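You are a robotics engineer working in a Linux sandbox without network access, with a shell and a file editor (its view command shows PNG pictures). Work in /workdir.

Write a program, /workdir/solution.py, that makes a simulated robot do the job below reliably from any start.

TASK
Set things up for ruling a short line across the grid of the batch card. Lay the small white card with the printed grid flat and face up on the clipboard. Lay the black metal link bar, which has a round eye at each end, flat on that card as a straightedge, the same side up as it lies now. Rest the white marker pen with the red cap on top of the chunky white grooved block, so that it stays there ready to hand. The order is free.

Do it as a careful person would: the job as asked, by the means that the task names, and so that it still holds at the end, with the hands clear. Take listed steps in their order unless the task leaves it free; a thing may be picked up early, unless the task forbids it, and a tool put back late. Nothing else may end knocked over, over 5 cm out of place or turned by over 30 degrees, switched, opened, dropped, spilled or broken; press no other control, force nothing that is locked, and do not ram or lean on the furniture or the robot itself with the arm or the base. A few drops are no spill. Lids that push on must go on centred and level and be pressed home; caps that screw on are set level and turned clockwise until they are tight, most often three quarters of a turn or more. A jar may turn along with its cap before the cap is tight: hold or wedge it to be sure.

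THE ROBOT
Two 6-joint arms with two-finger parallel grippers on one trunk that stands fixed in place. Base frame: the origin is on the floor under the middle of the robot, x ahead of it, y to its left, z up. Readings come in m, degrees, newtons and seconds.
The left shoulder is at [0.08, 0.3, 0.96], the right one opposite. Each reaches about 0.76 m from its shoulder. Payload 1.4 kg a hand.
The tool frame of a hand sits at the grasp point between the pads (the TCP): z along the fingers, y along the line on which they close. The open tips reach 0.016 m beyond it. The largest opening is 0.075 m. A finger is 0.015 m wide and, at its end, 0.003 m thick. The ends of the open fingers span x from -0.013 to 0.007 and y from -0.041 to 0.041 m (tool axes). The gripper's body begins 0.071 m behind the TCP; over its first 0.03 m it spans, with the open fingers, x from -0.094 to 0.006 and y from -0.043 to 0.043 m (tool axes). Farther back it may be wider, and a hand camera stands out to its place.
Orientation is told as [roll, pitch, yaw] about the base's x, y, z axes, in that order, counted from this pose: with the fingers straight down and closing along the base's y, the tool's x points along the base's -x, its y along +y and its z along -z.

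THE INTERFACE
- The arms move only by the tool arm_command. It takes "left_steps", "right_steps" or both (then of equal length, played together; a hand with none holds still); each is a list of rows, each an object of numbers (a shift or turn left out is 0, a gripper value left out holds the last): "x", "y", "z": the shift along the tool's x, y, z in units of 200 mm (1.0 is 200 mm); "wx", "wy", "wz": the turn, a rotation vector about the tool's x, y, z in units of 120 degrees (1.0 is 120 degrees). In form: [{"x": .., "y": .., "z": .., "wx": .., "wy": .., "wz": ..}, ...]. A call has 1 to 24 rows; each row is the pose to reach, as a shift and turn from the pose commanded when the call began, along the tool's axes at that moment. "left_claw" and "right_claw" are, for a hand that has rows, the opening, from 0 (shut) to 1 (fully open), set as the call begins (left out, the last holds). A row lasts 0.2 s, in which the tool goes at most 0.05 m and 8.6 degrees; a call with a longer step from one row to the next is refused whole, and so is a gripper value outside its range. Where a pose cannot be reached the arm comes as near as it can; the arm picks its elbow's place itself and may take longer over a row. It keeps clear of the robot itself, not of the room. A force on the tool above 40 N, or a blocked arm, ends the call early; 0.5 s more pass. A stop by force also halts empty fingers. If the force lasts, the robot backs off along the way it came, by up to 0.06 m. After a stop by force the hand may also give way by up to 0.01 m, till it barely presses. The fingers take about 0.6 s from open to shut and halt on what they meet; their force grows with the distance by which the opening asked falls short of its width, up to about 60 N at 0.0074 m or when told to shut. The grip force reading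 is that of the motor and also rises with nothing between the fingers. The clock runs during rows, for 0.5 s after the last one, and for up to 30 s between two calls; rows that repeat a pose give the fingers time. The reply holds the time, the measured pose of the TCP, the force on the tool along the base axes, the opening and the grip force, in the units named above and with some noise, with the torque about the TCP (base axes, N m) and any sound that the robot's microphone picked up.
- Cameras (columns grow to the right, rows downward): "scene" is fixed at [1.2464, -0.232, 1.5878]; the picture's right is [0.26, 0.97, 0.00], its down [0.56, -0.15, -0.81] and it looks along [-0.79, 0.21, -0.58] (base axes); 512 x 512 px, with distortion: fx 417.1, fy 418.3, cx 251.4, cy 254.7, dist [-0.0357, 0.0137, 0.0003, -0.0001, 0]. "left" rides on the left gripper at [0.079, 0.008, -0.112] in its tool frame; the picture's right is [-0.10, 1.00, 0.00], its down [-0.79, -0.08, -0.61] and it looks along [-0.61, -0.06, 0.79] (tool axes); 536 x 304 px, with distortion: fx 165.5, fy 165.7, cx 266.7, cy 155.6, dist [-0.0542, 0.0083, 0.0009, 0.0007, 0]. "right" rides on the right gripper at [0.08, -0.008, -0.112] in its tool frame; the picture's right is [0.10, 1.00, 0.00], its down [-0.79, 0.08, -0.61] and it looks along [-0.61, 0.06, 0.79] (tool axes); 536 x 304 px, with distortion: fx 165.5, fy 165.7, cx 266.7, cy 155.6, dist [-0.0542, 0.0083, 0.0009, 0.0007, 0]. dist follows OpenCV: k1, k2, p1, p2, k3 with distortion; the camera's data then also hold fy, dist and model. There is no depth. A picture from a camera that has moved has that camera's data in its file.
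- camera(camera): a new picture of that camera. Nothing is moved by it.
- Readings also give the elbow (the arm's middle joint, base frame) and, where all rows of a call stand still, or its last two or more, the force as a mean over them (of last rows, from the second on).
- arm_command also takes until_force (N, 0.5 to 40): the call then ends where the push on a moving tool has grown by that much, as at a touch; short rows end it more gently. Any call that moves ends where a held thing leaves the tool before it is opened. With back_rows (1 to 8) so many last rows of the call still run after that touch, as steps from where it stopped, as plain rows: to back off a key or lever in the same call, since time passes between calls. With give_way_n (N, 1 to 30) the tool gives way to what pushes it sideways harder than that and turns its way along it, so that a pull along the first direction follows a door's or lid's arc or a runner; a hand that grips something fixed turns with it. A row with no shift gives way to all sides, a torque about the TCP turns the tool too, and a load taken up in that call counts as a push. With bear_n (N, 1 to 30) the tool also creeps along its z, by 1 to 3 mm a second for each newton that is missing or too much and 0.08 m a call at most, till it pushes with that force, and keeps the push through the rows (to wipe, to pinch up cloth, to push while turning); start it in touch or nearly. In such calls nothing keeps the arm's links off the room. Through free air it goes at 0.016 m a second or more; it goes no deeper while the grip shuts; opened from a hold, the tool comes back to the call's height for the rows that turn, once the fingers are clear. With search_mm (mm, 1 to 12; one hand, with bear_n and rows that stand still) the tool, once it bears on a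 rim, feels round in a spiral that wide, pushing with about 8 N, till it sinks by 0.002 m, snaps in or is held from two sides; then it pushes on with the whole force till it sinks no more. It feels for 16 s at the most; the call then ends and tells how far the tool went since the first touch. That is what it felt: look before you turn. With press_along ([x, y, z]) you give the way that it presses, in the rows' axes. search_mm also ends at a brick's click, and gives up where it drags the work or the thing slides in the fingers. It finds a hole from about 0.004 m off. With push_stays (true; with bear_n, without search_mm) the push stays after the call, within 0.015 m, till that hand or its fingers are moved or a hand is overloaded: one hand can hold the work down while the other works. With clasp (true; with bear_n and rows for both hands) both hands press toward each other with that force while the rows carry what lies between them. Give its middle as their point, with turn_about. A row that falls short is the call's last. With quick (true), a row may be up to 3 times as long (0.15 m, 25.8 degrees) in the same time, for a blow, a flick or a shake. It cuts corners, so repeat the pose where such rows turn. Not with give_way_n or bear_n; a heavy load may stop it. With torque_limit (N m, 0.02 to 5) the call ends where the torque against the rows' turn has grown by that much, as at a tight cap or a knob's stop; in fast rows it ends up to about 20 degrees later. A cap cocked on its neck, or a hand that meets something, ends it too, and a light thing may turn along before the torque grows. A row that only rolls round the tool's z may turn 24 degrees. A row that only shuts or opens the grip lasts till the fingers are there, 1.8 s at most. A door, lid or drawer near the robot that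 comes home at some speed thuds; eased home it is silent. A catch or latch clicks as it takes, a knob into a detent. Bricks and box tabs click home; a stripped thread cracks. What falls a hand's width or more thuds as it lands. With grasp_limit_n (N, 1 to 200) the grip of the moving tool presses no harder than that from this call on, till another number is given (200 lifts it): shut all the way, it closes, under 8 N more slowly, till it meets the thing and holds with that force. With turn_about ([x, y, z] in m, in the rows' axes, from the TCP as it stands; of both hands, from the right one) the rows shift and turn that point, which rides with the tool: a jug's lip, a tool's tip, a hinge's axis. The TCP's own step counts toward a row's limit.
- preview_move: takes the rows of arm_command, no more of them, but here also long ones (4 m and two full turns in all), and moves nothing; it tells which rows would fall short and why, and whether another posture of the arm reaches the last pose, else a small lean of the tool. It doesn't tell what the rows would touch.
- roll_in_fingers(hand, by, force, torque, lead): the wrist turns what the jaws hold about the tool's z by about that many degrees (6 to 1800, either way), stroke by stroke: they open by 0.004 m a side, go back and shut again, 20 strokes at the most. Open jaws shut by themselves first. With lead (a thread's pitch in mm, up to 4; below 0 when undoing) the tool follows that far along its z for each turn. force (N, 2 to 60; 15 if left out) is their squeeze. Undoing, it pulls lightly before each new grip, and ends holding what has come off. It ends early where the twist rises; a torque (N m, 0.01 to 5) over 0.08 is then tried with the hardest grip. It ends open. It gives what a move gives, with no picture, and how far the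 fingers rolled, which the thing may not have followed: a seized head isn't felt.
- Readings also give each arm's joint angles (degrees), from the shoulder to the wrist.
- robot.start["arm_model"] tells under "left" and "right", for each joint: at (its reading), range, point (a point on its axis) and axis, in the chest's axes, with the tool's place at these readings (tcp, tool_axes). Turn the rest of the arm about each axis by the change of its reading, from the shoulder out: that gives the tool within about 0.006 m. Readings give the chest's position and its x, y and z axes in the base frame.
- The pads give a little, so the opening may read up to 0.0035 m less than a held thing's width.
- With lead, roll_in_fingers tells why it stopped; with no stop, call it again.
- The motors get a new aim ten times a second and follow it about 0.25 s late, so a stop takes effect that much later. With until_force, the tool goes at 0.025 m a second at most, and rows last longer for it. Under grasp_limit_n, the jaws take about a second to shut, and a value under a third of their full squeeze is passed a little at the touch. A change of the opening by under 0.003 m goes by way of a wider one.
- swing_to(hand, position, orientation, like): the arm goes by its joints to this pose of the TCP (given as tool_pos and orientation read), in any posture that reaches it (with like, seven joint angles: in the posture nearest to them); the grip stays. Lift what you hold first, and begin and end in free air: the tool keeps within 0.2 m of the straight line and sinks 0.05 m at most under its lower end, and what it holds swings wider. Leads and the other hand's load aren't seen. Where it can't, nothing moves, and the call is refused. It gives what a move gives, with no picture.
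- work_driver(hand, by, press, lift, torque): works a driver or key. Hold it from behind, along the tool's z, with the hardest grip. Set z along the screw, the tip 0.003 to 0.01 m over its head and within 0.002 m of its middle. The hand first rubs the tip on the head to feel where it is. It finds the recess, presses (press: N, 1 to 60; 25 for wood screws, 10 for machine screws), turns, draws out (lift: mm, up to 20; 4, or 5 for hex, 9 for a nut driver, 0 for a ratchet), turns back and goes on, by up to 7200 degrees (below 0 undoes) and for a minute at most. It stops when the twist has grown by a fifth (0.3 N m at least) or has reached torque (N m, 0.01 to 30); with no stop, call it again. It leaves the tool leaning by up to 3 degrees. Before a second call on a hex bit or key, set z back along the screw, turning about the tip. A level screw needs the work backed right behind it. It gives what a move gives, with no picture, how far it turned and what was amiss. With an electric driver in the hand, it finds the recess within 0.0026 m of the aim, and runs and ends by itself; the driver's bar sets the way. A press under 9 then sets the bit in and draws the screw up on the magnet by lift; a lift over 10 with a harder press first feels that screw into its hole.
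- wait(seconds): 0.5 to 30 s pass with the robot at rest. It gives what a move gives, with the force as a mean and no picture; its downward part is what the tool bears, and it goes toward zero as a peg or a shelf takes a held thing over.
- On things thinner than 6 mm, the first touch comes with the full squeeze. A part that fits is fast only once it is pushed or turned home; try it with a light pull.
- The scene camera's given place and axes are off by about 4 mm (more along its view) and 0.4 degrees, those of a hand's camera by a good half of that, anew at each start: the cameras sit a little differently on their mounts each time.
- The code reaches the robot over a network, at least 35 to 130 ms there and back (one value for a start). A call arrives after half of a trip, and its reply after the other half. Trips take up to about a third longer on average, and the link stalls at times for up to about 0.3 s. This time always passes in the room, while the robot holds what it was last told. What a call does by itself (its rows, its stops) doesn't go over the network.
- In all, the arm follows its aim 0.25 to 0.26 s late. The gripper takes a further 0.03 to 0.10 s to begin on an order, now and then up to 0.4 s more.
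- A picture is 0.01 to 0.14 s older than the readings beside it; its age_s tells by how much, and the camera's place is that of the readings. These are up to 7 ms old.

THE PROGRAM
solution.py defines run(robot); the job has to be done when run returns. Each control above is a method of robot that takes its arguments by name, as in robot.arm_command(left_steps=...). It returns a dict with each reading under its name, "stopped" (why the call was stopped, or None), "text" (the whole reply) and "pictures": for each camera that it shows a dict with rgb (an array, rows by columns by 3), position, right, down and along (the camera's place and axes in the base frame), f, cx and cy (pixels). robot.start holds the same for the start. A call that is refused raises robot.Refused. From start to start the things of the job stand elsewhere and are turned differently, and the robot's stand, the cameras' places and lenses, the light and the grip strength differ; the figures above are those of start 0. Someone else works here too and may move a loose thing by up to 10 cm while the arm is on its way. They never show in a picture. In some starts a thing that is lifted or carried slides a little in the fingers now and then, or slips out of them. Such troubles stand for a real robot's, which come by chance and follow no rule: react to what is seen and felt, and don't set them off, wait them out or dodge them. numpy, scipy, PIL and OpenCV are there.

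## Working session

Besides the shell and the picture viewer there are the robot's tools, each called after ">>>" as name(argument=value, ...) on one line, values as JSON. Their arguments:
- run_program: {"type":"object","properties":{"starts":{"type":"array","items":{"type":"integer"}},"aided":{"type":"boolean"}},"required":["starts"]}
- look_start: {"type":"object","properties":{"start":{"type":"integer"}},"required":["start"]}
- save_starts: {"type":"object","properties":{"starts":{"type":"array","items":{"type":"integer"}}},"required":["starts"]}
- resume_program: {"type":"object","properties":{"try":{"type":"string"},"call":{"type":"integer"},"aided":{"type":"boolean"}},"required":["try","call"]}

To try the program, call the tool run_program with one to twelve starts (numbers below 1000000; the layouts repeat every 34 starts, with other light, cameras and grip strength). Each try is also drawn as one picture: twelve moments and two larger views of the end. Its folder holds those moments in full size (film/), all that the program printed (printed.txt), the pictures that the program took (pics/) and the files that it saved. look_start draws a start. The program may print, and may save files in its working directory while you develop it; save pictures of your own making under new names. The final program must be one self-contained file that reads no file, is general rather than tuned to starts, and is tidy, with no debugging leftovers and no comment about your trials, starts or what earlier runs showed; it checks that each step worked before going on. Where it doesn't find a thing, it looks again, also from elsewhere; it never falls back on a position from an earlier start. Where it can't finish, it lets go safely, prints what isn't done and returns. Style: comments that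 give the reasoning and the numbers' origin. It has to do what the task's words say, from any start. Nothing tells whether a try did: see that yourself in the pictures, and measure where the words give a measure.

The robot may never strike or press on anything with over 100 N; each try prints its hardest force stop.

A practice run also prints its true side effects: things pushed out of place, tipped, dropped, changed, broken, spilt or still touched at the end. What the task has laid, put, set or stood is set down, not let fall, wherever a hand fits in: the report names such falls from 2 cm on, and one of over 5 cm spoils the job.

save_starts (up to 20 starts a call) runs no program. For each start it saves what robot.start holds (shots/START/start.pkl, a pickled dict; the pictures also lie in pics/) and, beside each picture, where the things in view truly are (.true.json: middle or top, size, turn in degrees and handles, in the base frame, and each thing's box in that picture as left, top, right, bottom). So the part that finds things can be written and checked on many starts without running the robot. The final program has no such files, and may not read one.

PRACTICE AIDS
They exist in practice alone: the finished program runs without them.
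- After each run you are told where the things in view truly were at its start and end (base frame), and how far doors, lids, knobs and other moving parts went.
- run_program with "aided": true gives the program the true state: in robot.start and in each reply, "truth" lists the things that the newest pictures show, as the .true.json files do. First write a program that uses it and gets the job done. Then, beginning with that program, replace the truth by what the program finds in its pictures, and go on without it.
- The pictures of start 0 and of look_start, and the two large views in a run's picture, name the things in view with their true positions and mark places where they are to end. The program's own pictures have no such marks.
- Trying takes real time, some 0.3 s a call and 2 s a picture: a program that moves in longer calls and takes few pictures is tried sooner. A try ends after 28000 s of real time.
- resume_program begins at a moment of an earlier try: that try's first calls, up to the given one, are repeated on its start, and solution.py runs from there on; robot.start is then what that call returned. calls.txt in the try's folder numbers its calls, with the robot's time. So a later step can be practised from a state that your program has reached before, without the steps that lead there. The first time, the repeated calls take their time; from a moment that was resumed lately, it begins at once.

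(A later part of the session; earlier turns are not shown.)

```bash
cd /workdir; ls; wc -l src/*.py; cat devsol.py; cat harness.py; cat ed.py; cat sm.sh
```

```text
__pycache__
b0.py
ba.py
bench.py
bench2.py
dev.py
devsol.py
e.py
e1.py
e2.py
e3.py
e4.py
ed.py
ef.py
fitl.py
harness.py
jl.py
jo.py
k0.py
kin.py
lay.py
mkds.py
mkds2.py
ov.py
pics
pics.py
rep.py
rep2.py
runs
shots
show.py
sm.sh
solution.py
src
start0
t.py
t1.py
t10.py
t11.py
t12.py
t2.py
t3.py
t4.py
t5.py
t6.py
t7.py
t8.py
t9.py
u.py
v
z.py
zoom.py
  133 src/a_geom.py
  165 src/b_shapes.py
  132 src/c_view.py
  270 src/d_world.py
  179 src/e_arm.py
  315 src/f_job.py
   76 src/g_rods.py
  146 src/h_run.py
 1416 total
import sys; sys.path.insert(0,'/workdir')
import harness
open('all.py','w').write(harness.source())
exec(compile(harness.source(),'all.py','exec')); harness.instrument(globals()); real_run=run
def run(robot): harness.main(globals(),robot)
import sys,pickle,glob,traceback,numpy as np
np.set_printoptions(precision=1,suppress=True,linewidth=220)
def source(names=None): return ''.join(open(f).read() for f in sorted(glob.glob('/workdir/src/*.py')) if names is None or f.split('/')[-1][0] in names)
N={'clipboard':'clipboard','block':'white nest block','card':'index card','link':'link arm','marker':'marker pen'}
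class Rec:
    def __init__(s,robot): s.r=robot; s.log=[('start',{},robot.start)]; s.Refused=robot.Refused; s.start=robot.start; s.T={}; s.upd(robot.start)
    def upd(s,r):
        s.now={t['name']:t for t in r.get('truth',[])}; s.T.update(s.now)
    def __getattr__(s,n):
        def f(**k):
            r=getattr(s.r,n)(**k); s.log.append((n,k,r)); s.upd(r); return r
        return f
    def tr(s,n):
        t=s.now.get(N[n]); return f"{n}={t['centre']} y{t['yaw']} t{t['tilt']}" if t else n+'=?'
    def save(s): pickle.dump(s.log,open('log.pkl','wb'))
def instrument(G):
    A=G['Arm']; play=A.play
    def p2(s,c,opening=None,**k):
        r=play(s,c,opening,**k); rep=s.world.reply; lead=G['difference'](s.command,s.reading)
        who='/'.join(f.name for f in traceback.extract_stack()[-5:-1] if f.name not in('follow','run','<module>','main'))
        print(f"  [{len(s.world.robot.log)-1}] {rep['time_s']:.0f}s {who} n{len(c)}",G['place'](s.pose)*1000,'lead',lead[:3]*1000,f"{np.linalg.norm(lead[3:]):.1f}",'F',np.round(rep[s.hand+'_ft_force']).astype(int),'w',round(s.width*1000,1),rep[s.hand+'_finger_force'],rep['stopped'] or '',*[l for l in rep['text'].split('\n') if not l.startswith(('left_','right_','chest','time','left joints','right joints','truth'))])
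        return r
    A.play=p2
    W=G['World']; look=W.look
    def l2(s,cam):
        v=look(s,cam); v.entry=s.robot.log[-1][1]; s.robot.log[-1][1].update(pose=v.pose,things=dict(s.things),fit=v.fit,width=s.reply.get(cam+'_width'),finds=[])
        print(f"  [{len(s.robot.log)-1}] look {cam} fit {v.fit:.2f}",s.state[s.SLOTS[cam]][-6:]*([1000]*3+[1]*3)); return v
    W.look=l2
    spot=W.spot
    def s2(s,v,name,*a):
        ok=spot(s,v,name,*a); sc,p=s.last_score; t=s.robot.now.get(N[name]); P=G['place'](p)
        v.entry["finds"].append((name,sc,p))
        print(f"      spot {name} {'ok' if ok else 'NO'} {sc:.2f}",P*1000,f"{G['yaw_of'](p):.0f}",*(('err',(P[:2]-t['centre'][:2])*1000,f"{G['wrap'](G['yaw_of'](p)-t.get('yaw',0)):.0f} tilt {t.get('tilt')} z {t['centre'][2]}") if t else ()))
        return ok
    W.spot=s2
    def l3(s,cam):
        old=dict(s.robot.T); v=l2(s,cam)
        for n,m in N.items():
            t=s.robot.now.get(m); o=s.__dict__.setdefault('_t',{}).get(m,old.get(m))
            if t: s._t[m]=t
            if t and o and (np.abs(np.subtract(t['centre'],o['centre'])).max()>.0015 or t.get('yaw')!=o.get('yaw') or t.get('tilt')!=o.get('tilt')): print('      TRUE',s.robot.tr(n))
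        return v
    W.look=l3
def main(G,robot):
    out=sys.stdout; sys.stdout=open('out.txt','w',1); r=Rec(robot)
    try: G['real_run'](r)
    except Exception: traceback.print_exc(file=sys.stdout); print(traceback.format_exc()[-120:],file=out)
    finally: r.save()
def restore(G,robot,run,call):
    """world and arms as they were after that call of a run (through the logs of resumed runs too)"""
    import os
    class R:
        def camera(s,camera): return s.r
        def wait(s,seconds): return s.last
    f=f'/workdir/v/st_{run}_{call}.pkl'
    if not os.path.exists(f):
        L=pickle.load(open(f'/workdir/runs/{run}/log.pkl','rb')); rb=R(); rb.last=rb.start=L[0][2]; w=G['World'](rb); cmd={h:G['read_pose'](rb.start,h) for h in('left','right')}
        for n,k,rep in L[:call+1]:
            if n=='arm_command':
                rb.last=w.reply=rep; h='left' if 'left_steps' in k else 'right'; r=k[h+'_steps'][-1]
                cmd[h]=G['read_pose'](rep,h) if rep['stopped'] else cmd[h]@G['moved'](np.eye(4),np.array([r[a] for a in("x","y","z","wx","wy","wz")])*np.repeat([.2,120],3))
            if n=='camera' and 'block' in k['things']:
                if not w.things:
                    for m in('bench','clipboard','block'): w.note(m,k['things'][m])
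                rb.r=rep; w.look(k['camera'])
                for m in('card','link','marker'):
                    if m in k['things']: w.things[m]=k['things'][m]
                for m,sc,p in k['finds']:
                    if sc>.7 and m in('card','link','marker'): w.things[m]=p
        del w.robot; pickle.dump((w.__dict__,cmd),open(f,'wb'))
    d,cmd=pickle.load(open(f,'rb')); w=G['World'].__new__(G['World']); w.__dict__.update(d); w.robot=robot
    arms={h:G['Arm'](w,h) for h in cmd}
    for h in cmd: arms[h].command=cmd[h]
    return w,arms
def resumed(G,robot,run,call,f):
    w,arms=restore(G,None,run,call); instrument(G)
    def go(r): w.robot=r; f(w,arms['left'],arms['right'])
    G['real_run']=go; main(G,robot)
import glob
def rep(key,old,new,cnt=1):
    f=glob.glob(f'/workdir/src/{key}_*.py')[0]; s=open(f).read(); assert old in s,(key,old[:60]); open(f,'w').write(s.replace(old,new) if cnt==0 else s.replace(old,new,cnt))
def between(key,a,b,new):
    f=glob.glob(f'/workdir/src/{key}_*.py')[0]; s=open(f).read(); i=s.index(a); j=s.index(b,i) if b else len(s); open(f,'w').write(s[:i]+new+s[j:])
#!/bin/bash
# sm.sh rundir from to [pattern]: compact log
awk -v a=${2:-0} -v b=${3:-9999} '{ if (match($0,/^  \[[0-9]+\]/)) n=substr($0,4,RLENGTH-4)+0; if (n>=a && n<=b) print (match($0,/^  \[/)?"":n" ") $0 }' runs/$1/out.txt | grep -E "${4:-.}" | sed -E 's/ +/ /g; s/\[ /[/g; s/ \]/]/g; s/([0-9])\.[0-9]?([] ])/\1\2/g; s/lay_(rod|card)\///; s/(fit [0-9.]+) .*/\1/; s/ tilt 0 z [0-9.]+//' | cut -c1-220
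```

```bash
cd /workdir; cat src/a_geom.py src/b_shapes.py src/c_view.py
```

```text
import cv2
import numpy as np
from scipy.ndimage import maximum_filter
from scipy.spatial.transform import Rotation

# ------------------------------------------------------------------------------------------
# Poses: 4 x 4 matrices, in metres and degrees. All helpers work on whole stacks of them.
# ------------------------------------------------------------------------------------------


def shift(x=0.0, y=0.0, z=0.0):
    x, y, z = np.broadcast_arrays(x, y, z)
    pose = np.tile(np.eye(4), x.shape + (1, 1))
    pose[..., :3, 3] = np.stack([x, y, z], -1)
    return pose


def turn(axis, degrees):
    angle = np.radians(degrees)
    i, j = {"x": (1, 2), "y": (2, 0), "z": (0, 1)}[axis]
    pose = np.tile(np.eye(4), angle.shape + (1, 1))
    pose[..., i, i] = pose[..., j, j] = np.cos(angle)
    pose[..., j, i], pose[..., i, j] = np.sin(angle), -np.sin(angle)
    return pose


def spin(vector):
    """The turn by a rotation vector."""
    poses = np.tile(np.eye(4), (np.size(vector) // 3, 1, 1))
    poses[:, :3, :3] = Rotation.from_rotvec(np.reshape(vector, (-1, 3)), degrees=True).as_matrix()
    return poses.reshape(np.shape(vector)[:-1] + (4, 4))


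def lying(x, y, z, yaw):
    return shift(x, y, z) @ turn("z", yaw)


def place(pose):
    return pose[..., :3, 3]


def yaw_of(pose):
    return np.degrees(np.arctan2(pose[..., 1, 0], pose[..., 0, 0]))


def apply(pose, points):
    return np.asarray(points) @ np.swapaxes(pose[..., :3, :3], -1, -2) + pose[..., None, :3, 3]


def difference(to, start):
    """Shift and rotation vector, both in base axes, that lead from one pose to another."""
    way, rotation = place(to) - place(start), to[..., :3, :3] @ np.swapaxes(start[..., :3, :3], -1, -2)
    vector = Rotation.from_matrix(rotation.reshape(-1, 3, 3)).as_rotvec(degrees=True)
    return np.concatenate([way, vector.reshape(way.shape)], -1)


def moved(pose, change):
    """The pose after such a difference: it turns about its own origin."""
    result = spin(change[..., 3:]) @ pose
    result[..., :3, 3] = place(pose) + change[..., :3]
    return result


def apart(one, other):
    """How far apart two poses are; a degree counts as 1.5 mm, as at the end of a hand-sized thing."""
    return norm(difference(one, other) * np.repeat([1, 0.0015], 3), axis=-1)


def wrap(degrees, period=360):
    return (degrees + period / 2) % period - period / 2


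def grid(*axes):
    """All combinations of the given values, one to a row."""
    return np.stack(np.meshgrid(*axes, indexing="ij"), -1).reshape(-1, len(axes)).astype(float)


inverse, norm = np.linalg.inv, np.linalg.norm

# ------------------------------------------------------------------------------------------
# The arm. Lengths and joint ranges are those of robot.start["arm_model"].
# ------------------------------------------------------------------------------------------

DOWN = turn("y", 180)                # the tool at orientation [0, 0, 0]
ARM_FOOT = {"left": (0.06, 0.3, 0.96), "right": (0.06, -0.3, 0.96)}    # on the first axis
SHOULDER, UPPER_ARM, FOREARM, WRIST = 0.02, 0.264, 0.2522, 0.074
ELBOW_STRAIGHT = 13.76               # the elbow's reading when the arm is stretched
WRIST_TO_TCP = (0.044, 0.0, 0.1663)
HOME = np.array([0, 8, 118, 54, 0, 0])
JOINT_LIMITS = np.array([148, 118, 175, 88, 88, 118])


def joints(hand, pose):
    """The six joint angles for a tool pose, and the reach that the arm has to spare there."""
    wrist = place(pose) - pose[..., :3, :3] @ WRIST_TO_TCP - ARM_FOOT[hand]
    swivel = np.arctan2(wrist[..., 1], wrist[..., 0])
    in_plane = turn("z", -np.degrees(swivel)) @ pose
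    pitch = np.arctan2(in_plane[..., 0, 2], in_plane[..., 2, 2]) % (2 * np.pi)
    side = np.arcsin(np.clip(in_plane[..., 1, 2], -1, 1))
    rest = turn("y", 180 - np.degrees(pitch)) @ in_plane
    roll = np.arctan2(rest[..., 0, 1], -rest[..., 0, 0])
    out = np.hypot(wrist[..., 0], wrist[..., 1]) - SHOULDER - WRIST * np.sin(pitch)
    up = wrist[..., 2] - WRIST * np.cos(pitch)
    span = np.hypot(out, up)
    bend = np.arccos(np.clip((span**2 - UPPER_ARM**2 - FOREARM**2) / (2 * UPPER_ARM * FOREARM), -1, 1))
    lift = np.arctan2(out, up) - np.arctan2(FOREARM * np.sin(bend), UPPER_ARM + FOREARM * np.cos(bend))
    elbow = bend + np.radians(ELBOW_STRAIGHT)
    angles = np.stack([swivel, lift, elbow, pitch - lift - elbow, side, roll], -1)
    return np.degrees(angles), UPPER_ARM + FOREARM - span


def tool_pose(hand, angles):
    swivel, lift, elbow, pitch, side, roll = np.moveaxis(angles, -1, 0)
    return (shift(*ARM_FOOT[hand]) @ turn("z", swivel) @ shift(x=SHOULDER)
            @ turn("y", lift) @ shift(z=UPPER_ARM)
            @ turn("y", elbow - ELBOW_STRAIGHT) @ shift(z=FOREARM)
            @ turn("y", pitch + ELBOW_STRAIGHT) @ shift(z=WRIST)
            @ turn("x", -side) @ turn("z", roll) @ shift(*WRIST_TO_TCP))


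def heading_to(hand, point):
    return np.degrees(np.arctan2(point[1] - ARM_FOOT[hand][1], point[0] - ARM_FOOT[hand][0]))


def pointing(heading, tilt, roll=0.0):
    """Fingers tilted from straight down toward a heading, then rolled about themselves."""
    return turn("z", heading) @ turn("y", -np.asarray(tilt)) @ DOWN @ turn("z", roll)


def read_pose(reply, hand):
    roll, pitch, yaw = reply[hand + "_orientation"]
    return shift(*reply[hand + "_tool_pos"]) @ turn("z", yaw) @ turn("y", pitch) @ turn("x", roll) @ DOWN


# ------------------------------------------------------------------------------------------
# What the things look like. Sizes are in mm, measured on rectified pictures, in each thing's
# own frame: origin under its middle, x along its length, z up.
# ------------------------------------------------------------------------------------------

LIGHT, RED, INK = range(3)           # the layers that View makes of a picture


def line(a, b, spacing=10.0):
    """Evenly spread points between two ends."""
    a, b = np.array(a, float), np.array(b, float)
    count = max(1, round(norm(b - a) / spacing))
    return a + np.outer((np.arange(count) + 0.5) / count, b - a)


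def rectangle(x0, x1, y0, y1, z):
    return [(x0, y0, z), (x1, y0, z), (x1, y1, z), (x0, y1, z), (x0, y0, z)]


def arc(x, radius, z, first=0, last=360, y=0):
    angles = np.radians(np.linspace(first, last, round((last - first) / 36) + 1))
    return [(x + radius * np.cos(a), y + radius * np.sin(a), z) for a in angles]


class Shape:
    """Edges, and pairs of point sets that differ in one layer of the picture."""

    def __init__(self, radius, edge_share=0.5, knob=()):
        self.radius, self.edge_share = radius / 1000, edge_share
        self.knob = np.float32(knob) / 1000      # a ball (x, y, z, radius) that hides lower parts
        self.edges = np.zeros((0, 10), np.float32)
        self.contrasts = []

    def edge(self, corners, sign, layer=LIGHT, spacing=10.0, round_by=0.0, half_height=0.0):
        """An outline, anticlockwise. sign: +1 if the layer is higher inside, -1 if lower, 0 if
        either. For a rod (round_by) or an upright wall (half_height) give the middle line:
        where the outline is seen then depends on the viewpoint."""
        for a, b in zip(corners, corners[1:]):
            along = np.subtract(b, a) / norm(np.subtract(b, a))
            rows = [[*point / 1000, *along, round_by / 1000, half_height / 1000, sign, layer]
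                    for point in line(a, b, spacing)]
            self.edges = np.vstack([self.edges, np.float32(rows)])

    def contrast(self, layer, high, low, full, ratio=1, broad=True):
        """The layer is higher at the high points than ratio times at the low ones; full is the
        difference that counts in full. Broad contrasts show even from a few mm off."""
        self.contrasts.append((layer, np.float32(high) / 1000, np.float32(low) / 1000, full, ratio, broad))

    def past_knob(self, points, poses):
        """1 for each point that the knob leaves in sight of a camera at the origin, else 0."""
        if not len(self.knob):
            return np.ones(len(points), np.float32)
        rays, knob = apply(poses, points), apply(poses, self.knob[None, :3])
        share = np.minimum((rays * knob).sum(-1, keepdims=True) / (rays * rays).sum(-1, keepdims=True), 1)
        return np.float32((norm(rays * share - knob, axis=-1) > self.knob[3]) | (points[:, 2] > self.knob[2]))


def bench_shape():
    """The origin is the front left corner of the top. The red tag and the black sensor box
    give a hold along the front edge, which looks the same everywhere."""
    shape = Shape(600)
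    for y0, y1 in ((0, -420), (-590, -1100)):
        shape.edge([(0, y0, 0), (0, y1, 0)], +1, spacing=14)
        shape.edge([(0, y0, -38.6), (0, y1, -38.6)], 0, spacing=35)
    shape.edge([(500, 0, 0), (0, 0, 0)], +1, spacing=18)
    tag = [(15, 1), (-10, 1), (-30, -10), (-45, -27)]
    shape.edge([(x, -426, z) for x, z in tag], +1, RED, spacing=7)
    shape.edge([(x, -585, z) for x, z in tag[::-1]], +1, RED, spacing=7)
    shape.edge(rectangle(167, 211, -767, -723, 7), -1, spacing=14, half_height=7)
    for inside, outside in ((-436, -416), (-575, -595)):
        shape.contrast(RED, grid([-12, -4], inside, 0), grid([-12, -4], outside, 0), 0.4)
    shape.contrast(LIGHT, grid(8, [-30, -90, -330, -400, -620, -700, -800], 0),
                   grid(-6, [-30, -90, -330, -400, -620, -700, -800], 0), 0.6)
    return shape


def clipboard_shape():
    """An A4 sheet in a dark border, with the clip at +y and the print on the -x half."""
    shape = Shape(170)
    shape.edge(rectangle(-105.5, 105.5, -148.7, 148.7, 4), +1, spacing=13)
    for side in (-1, 1):
        shape.contrast(LIGHT, grid(side * 99, [-120, 0, 120], 4), grid(side * 110, [-120, 0, 120], 4), 0.8)
    shape.contrast(LIGHT, grid([-80, 80], [-139, 139], 4), grid([-80, 80], [-152, 156], 4), 0.8)
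    rows = range(-110, 110, 11)
    shape.contrast(INK, grid(range(-85, -25, 6), rows, 4), grid(range(15, 50, 6), rows, 4), 0.04, broad=False)
    shape.contrast(INK, grid(range(-45, 46, 6), range(120, 141, 5), 8), grid(range(-45, 46, 6), range(-138, -119, 5), 4),
                   0.1, broad=False)
    return shape


def block_shape():
    """Two end pieces with two screws each; between them, past the cross grooves, a low lane
    on the -y side and two steps on the +y side."""
    shape = Shape(110)
    for x0, x1, y0, z in ((56, 109, -40, 58), (-109, -56, -40, 58), (-41, 41, -3.5, 65), (-18.5, 18.5, 12, 71)):
        shape.edge(rectangle(x0, x1, y0, 40, z), 0, spacing=12)
    shape.edge([(-41, -40, 57), (41, -40, 57)], 0, spacing=12)
    for x, y in grid([-95.3, 95.3], [-26, 26]):
        shape.edge(arc(x, 4, 58, y=y)[::2], -1)
        shape.contrast(INK, [(x, y, 58)], [(x, y / 2.5, 58), (x * 0.82, y, 58), (x * 0.8, 0, 58)], 0.2, ratio=2)
    return shape


def card_shape():
    """The heading tells the card from other paper; its edges hardly show on the clipboard."""
    shape = Shape(55, edge_share=0.3)
    shape.edge(rectangle(-63.5, 63.5, -38, 38, 1.5), +1)
    letters = [[(-39, 17), (-39, 26.4), (-32, 26), (-32, 22), (-38, 21.7), (-31, 20.5), (-31.5, 17.3), (-39, 17)],
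               [(-27.7, 16), (-23, 27), (-18.3, 16)], [(-26, 19.5), (-20, 19.5)],
               [(-17.5, 26.4), (-8.3, 26.4)], [(-13, 26), (-13, 16)],
               [(3, 24.5), (-1.3, 26.6), (-5, 25), (-6, 21.6), (-5, 18.2), (-1.3, 16.7), (3, 18.8)],
               [(6.9, 16), (6.9, 27)], [(14.8, 16), (14.8, 27)], [(7, 21.7), (14.8, 21.7)],
               [(28.3, 16), (28.3, 27), (22.8, 19), (30.5, 19)], [(37.6, 16), (37.6, 27), (32.1, 19), (39.8, 19)]]
    strokes = np.vstack([line((*a, 1.5), (*b, 1.5), 2.5) for path in letters for a, b in zip(path, path[1:])])
    band = grid(np.arange(-43, 43.1, 1.5), [13.5, 17, 20, 23, 26, 29.5], 1.5)
    gaps = band[norm(band[:, None] - strokes, axis=2).min(1) > 2.4]
    margin = np.vstack([grid([-30, 0, 30], [33.5, 4, -13, -31], 1.5), grid([-51, 51], [21.5, -13], 1.5)])
    rules = np.array([8.4, 0, -8.4, -16.8, -25.2])
    for xs in ([-36, -30, -23], [-13, -5, 7, 13], [27, 32, 37]):
        shape.contrast(INK, grid(xs, 21.5, 1.5), margin, 0.08, ratio=2.5)
    for x0, x1 in ((-45, -17), (-17, 12), (12, 45)):
        shape.contrast(INK, *[p[(p[:, 0] >= x0) & (p[:, 0] < x1)] for p in (strokes, gaps)], 0.2, broad=False)
    shape.contrast(INK, grid(range(-50, 51, 20), rules, 1.5), grid(range(-50, 51, 20), rules - 4.2, 1.5),
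                   0.04, broad=False)
    return shape


def link_shape():
    """The pale bush stands out of the big eye at +x, on the side that has to stay up."""
    shape = Shape(55, knob=(43, 0, 20.5, 12.5))
    outline = arc(-48.5, 11.2, 7, 50, 310) + [(27, -10.7, 7)] + arc(43, 16.4, 7, -135, 135)
    shape.edge(outline + [(-38, 7.7, 7)], -1, spacing=7, half_height=6.7)
    for x, wall, top, ring, hole in ((43, 16, 25.3, 12, 4.8), (-48.5, 11, 14, 8.5, 3.8)):
        shape.edge([(x, 0, 1), (x, 0, 13), (x, 0, 1)], -1, spacing=6, round_by=wall)
        shape.edge(arc(x, ring, top), +1)
        shape.edge(arc(x, hole, top)[::2], -1)
    shank, eye = grid([-26, -14, -2, 10], 0, 12), arc(43, 14.5, 5)[1:]
    for side in (-1, 1):
        shape.contrast(LIGHT, grid([-32, -18, -4, 10], side * 24, 8), shank, 0.8)
    shape.contrast(LIGHT, arc(43, 8, 25.3)[1::2], np.vstack([shank, eye]), 1.0)
    shape.contrast(LIGHT, arc(-48.5, 28, 7, 126, 234), shank, 0.8)
    return shape


def marker_shape():
    """A white barrel between the red cap at +x and a red plug."""
    shape = Shape(60)
    for x0, x1, radius, sign, layer, spacing in ((22, 62, 9.2, +1, RED, 5), (-67, -60, 8.2, +1, RED, 4),
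                                                 (-58, 18, 8.2, 0, LIGHT, 10)):
        shape.edge([(x0, 0, 9), (x1, 0, 9), (x0, 0, 9)], sign, layer, spacing, round_by=radius)
    for x, z, radius, way in ((21, 17, 0, -1), (-60, 17, 0, 1), (57.5, 9, 10.5, 1), (-59, 9, 10.5, -1)):
        shape.edge([(x, -4 * way, z), (x, 4 * way, z)], +1, RED, spacing=2.5, round_by=radius)
    cap, barrel = grid([32, 44, 56], 0, 14), grid([-46, -36, -6, 6], 0, 14)
    for side in (-1, 1):
        shape.contrast(RED, cap, cap + (0, side * 22, -3), 0.4)
    shape.contrast(RED, cap, np.vstack([barrel[2:], [(95, 0, 9)]]), 0.4)
    shape.contrast(RED, [(-64, 0, 15)], [(-46, 0, 14), (-64, 21, 11), (-64, -21, 11)], 0.25)
    shape.contrast(LIGHT, barrel, cap, 0.5)
    return shape


SHAPES = {"bench": bench_shape(), "clipboard": clipboard_shape(), "block": block_shape(),
          "card": card_shape(), "link": link_shape(), "marker": marker_shape()}


# ------------------------------------------------------------------------------------------
# Pictures
# ------------------------------------------------------------------------------------------


class View:
    """One picture. Poses given to its methods are in the camera's frame (right, down, along)."""

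    def __init__(self, picture):
        self.lens = [float(picture[key]) for key in ("f", "fy", "cx", "cy")]
        self.distortion = [float(value) for value in picture["dist"][:4]]
        self.told = np.eye(4)                    # the camera's pose as the robot reports it
        self.told[:3] = np.transpose([picture[key] for key in ("right", "down", "along", "position")])
        self.pose = self.told                    # and as World has corrected it
        rgb = cv2.GaussianBlur(np.float32(picture["rgb"]), (0, 0), 0.6)
        red, green, blue = cv2.split(rgb)
        # Ratios make all three layers the same in sun and shade. Blue is left out of the
        # lightness, so that the bench's blue rim is dark against its top.
        light = np.log((red + green) / 2 + 15)
        redness = np.clip((red - np.maximum(green, blue)) / (red + 25), 0, 1)
        ink = np.minimum(cv2.morphologyEx(light, cv2.MORPH_BLACKHAT, np.ones((11, 11))), 0.7)
        self.layers = [light, redness, ink]
        self.soft_layers = [cv2.GaussianBlur(layer, (0, 0), 1.2) for layer in self.layers]
        self.slopes = cv2.merge([cv2.Sobel(layer, -1, *order) / 8
                                 for layer in (light, redness) for order in ((1, 0), (0, 1))])
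        self.soft_slopes = 2 * cv2.GaussianBlur(self.slopes, (0, 0), 2.5)
        self.clear = np.zeros(light.shape, np.float32)       # 1 where nothing known is in the way
        self.clear[3:-3, 3:-3] = 1

    def pixels(self, points):
        (fx, fy, cx, cy), (k1, k2, p1, p2) = self.lens, self.distortion
        depth = np.maximum(points[..., 2], 1e-3)
        x, y = points[..., 0] / depth, points[..., 1] / depth
        r2 = np.minimum(x * x + y * y, 5)        # beyond the picture's corners the model fails
        gain = 1 + r2 * (k1 + k2 * r2) + 2 * (p1 * y + p2 * x)
        return np.stack([fx * (x * gain + p2 * r2) + cx, fy * (y * gain + p1 * r2) + cy], -1).clip(-3e3, 3e3)

    @staticmethod
    def sample(image, pixels):
        spots = np.float32(pixels).reshape(-1, pixels.shape[-2], 2)
        return cv2.remap(image, spots, None, cv2.INTER_LINEAR).reshape(pixels.shape[:-1] + image.shape[2:])

    def without(self, points, clear):
        """A mask, less what a convex body covers."""
        points = points[points[:, 2] > 0.4 * norm(points[:, :2], axis=1)]
        if not len(points):
            return clear
        hull = cv2.convexHull(np.int32(self.pixels(points)))
        return cv2.polylines(cv2.fillConvexPoly(clear.copy(), hull, 0), [hull], True, 0, 4)

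    def outline(self, edges, poses):
        """Where the edge points are seen, and their outward normals in the picture."""
        poses = np.float32(poses)
        points, up = apply(poses, edges[:, :3]), poses[..., None, :3, 2]
        normals = np.cross(points, edges[:, 3:6] @ np.swapaxes(poses[..., :3, :3], -1, -2))
        normals /= norm(normals, axis=-1, keepdims=True) + 1e-9
        points += normals * edges[:, 6:7] + up * edges[:, 7:8] * np.sign((normals * up).sum(-1, keepdims=True))
        return self.pixels(points), normals[..., :2] / (norm(normals[..., :2], axis=-1, keepdims=True) + 1e-9)

    def inward_slope(self, edges, pixels, normals, soft=False):
        """The rise of each edge's layer per pixel toward the inside, and the square of its whole slope."""
        slopes = self.sample(self.soft_slopes if soft else self.slopes, pixels)
        across, down = (np.where(edges[:, 9] == RED, slopes[..., 2 + i], slopes[..., i]) for i in (0, 1))
        return -across * normals[..., 0] - down * normals[..., 1], across * across + down * down + 1e-9

    def edge_strength(self, edges, pixels, normals, soft=False):
        """0 to 1 for each point: is there an edge of the right kind and direction?"""
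        inward, whole = self.inward_slope(edges, pixels, normals, soft)
        inward = np.where(edges[:, 8] == 0, abs(inward), np.maximum(inward * edges[:, 8], 0))
        # 3 % a pixel is about twice the grain; the power halves the score at 24 degrees off.
        return inward / (inward + 0.03) * np.square(np.square(inward * inward / whole))

    def score(self, shape, poses, clear, stage):
        """How well a shape fits at each pose, up to 1. Stage 0 tests only the broad contrasts,
        stage 1 everything in the softened picture, stage 2 everything in the sharp one.
        What is hidden counts as a poor fit, but not as evidence against."""
        hidden, poses, terms = 0.25, np.float32(poses), []
        for layer, high, low, full, ratio, broad in shape.contrasts:
            if broad or stage:
                means, scatter, shown = [], 0, 1
                for points in (high, low):
                    pixels = self.pixels(apply(poses, points))
                    seen = self.sample(clear, pixels) * shape.past_knob(points, poses)
                    values = self.sample((self.layers if stage == 2 else self.soft_layers)[layer], pixels)
                    shares = seen / (seen.sum(-1, keepdims=True) + 1e-6)
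                    means.append((values * shares).sum(-1))
                    scatter += np.sqrt((np.square(values - means[-1][:, None]) * shares).sum(-1))
                    shown = np.minimum(shown, 2.5 * seen.mean(-1))
                # In clutter the points of one set differ as much as the two sets do.
                term = np.tanh(1.5 * (means[0] - ratio * means[1]) / np.hypot(full, (0.6, 1, 1.3)[stage] * scatter))
                terms.append(shown * term + (1 - shown) * hidden)
        # A geometric mean, so that one failed test outweighs several passed by chance.
        contrast = np.exp(np.log(np.maximum(terms, 0) + 0.1 + 0.07 * np.minimum(terms, 0)).mean(0)) - 0.1
        if not stage:
            return contrast
        pixels, normals = self.outline(shape.edges, poses)
        seen = self.sample(clear, pixels)
        edges = self.edge_strength(shape.edges, pixels, normals, stage == 1) * seen + (1 - seen) * hidden
        counted = shape.past_knob(shape.edges[:, :3], poses)
        return shape.edge_share * (edges * counted).sum(-1) / counted.sum(-1) + (1 - shape.edge_share) * contrast

    def search(self, shape, pose_at, low, high, clear):
        """The best (score, pose in the base frame) among pose_at(*shifts, angle) with arguments
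        from low to high. The peaks of a 6 mm grid are climbed in ever finer steps."""
        to_camera = inverse(self.pose)
        mm = np.array([0.001] * (len(low) - 1) + [np.degrees(0.0013 / shape.radius)])

        def rate(spots, stage):
            flat = spots.reshape(-1, len(mm))
            parts = [self.score(shape, to_camera @ pose_at(*flat[i:i + 4000].T), clear, stage)
                     for i in range(0, len(flat), 4000)]
            return np.concatenate(parts).reshape(spots.shape[:-1])

        axes = [np.linspace(a, b, round((b - a) / step) + 1) for a, b, step in zip(low, high, 6 * mm)]
        spots = np.stack(np.meshgrid(*axes), -1)
        few = spots[..., 0].size < 2000          # then the costly test can be afforded at once
        scores = rate(spots, int(few))
        peaks = few | (scores == maximum_filter(scores, 3, mode="nearest"))
        spots, scores = spots[peaks], scores[peaks]
        steps = grid(*np.outer(mm, [0, -1, 1]))
        rounds = ([(20, 3, 1), (10, 2, 1), (8, 1.5, 2)] if few else
                  [(300, 3, 0), (60, 3, 1), (30, 3, 1), (15, 2, 1), (15, 1.5, 2)])
        for keep, step, stage in rounds + [(6, 1.5, 2), (4, 1, 2), (3, 1, 2), (2, 0.5, 2)]:
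            spots = spots[np.argsort(-scores)[:keep]]
            if keep in (30, 15):                 # most shapes fit nearly as well end for end
                spots = np.vstack([spots, spots[:3] + np.append(0 * mm[1:], 180)])
            trials = spots[:, None] + steps * step
            rated = rate(trials, stage)
            spots, scores = trials[np.arange(len(trials)), rated.argmax(1)], rated.max(1)
        return scores.max(), pose_at(*spots[scores.argmax(), :, None])[0]
```

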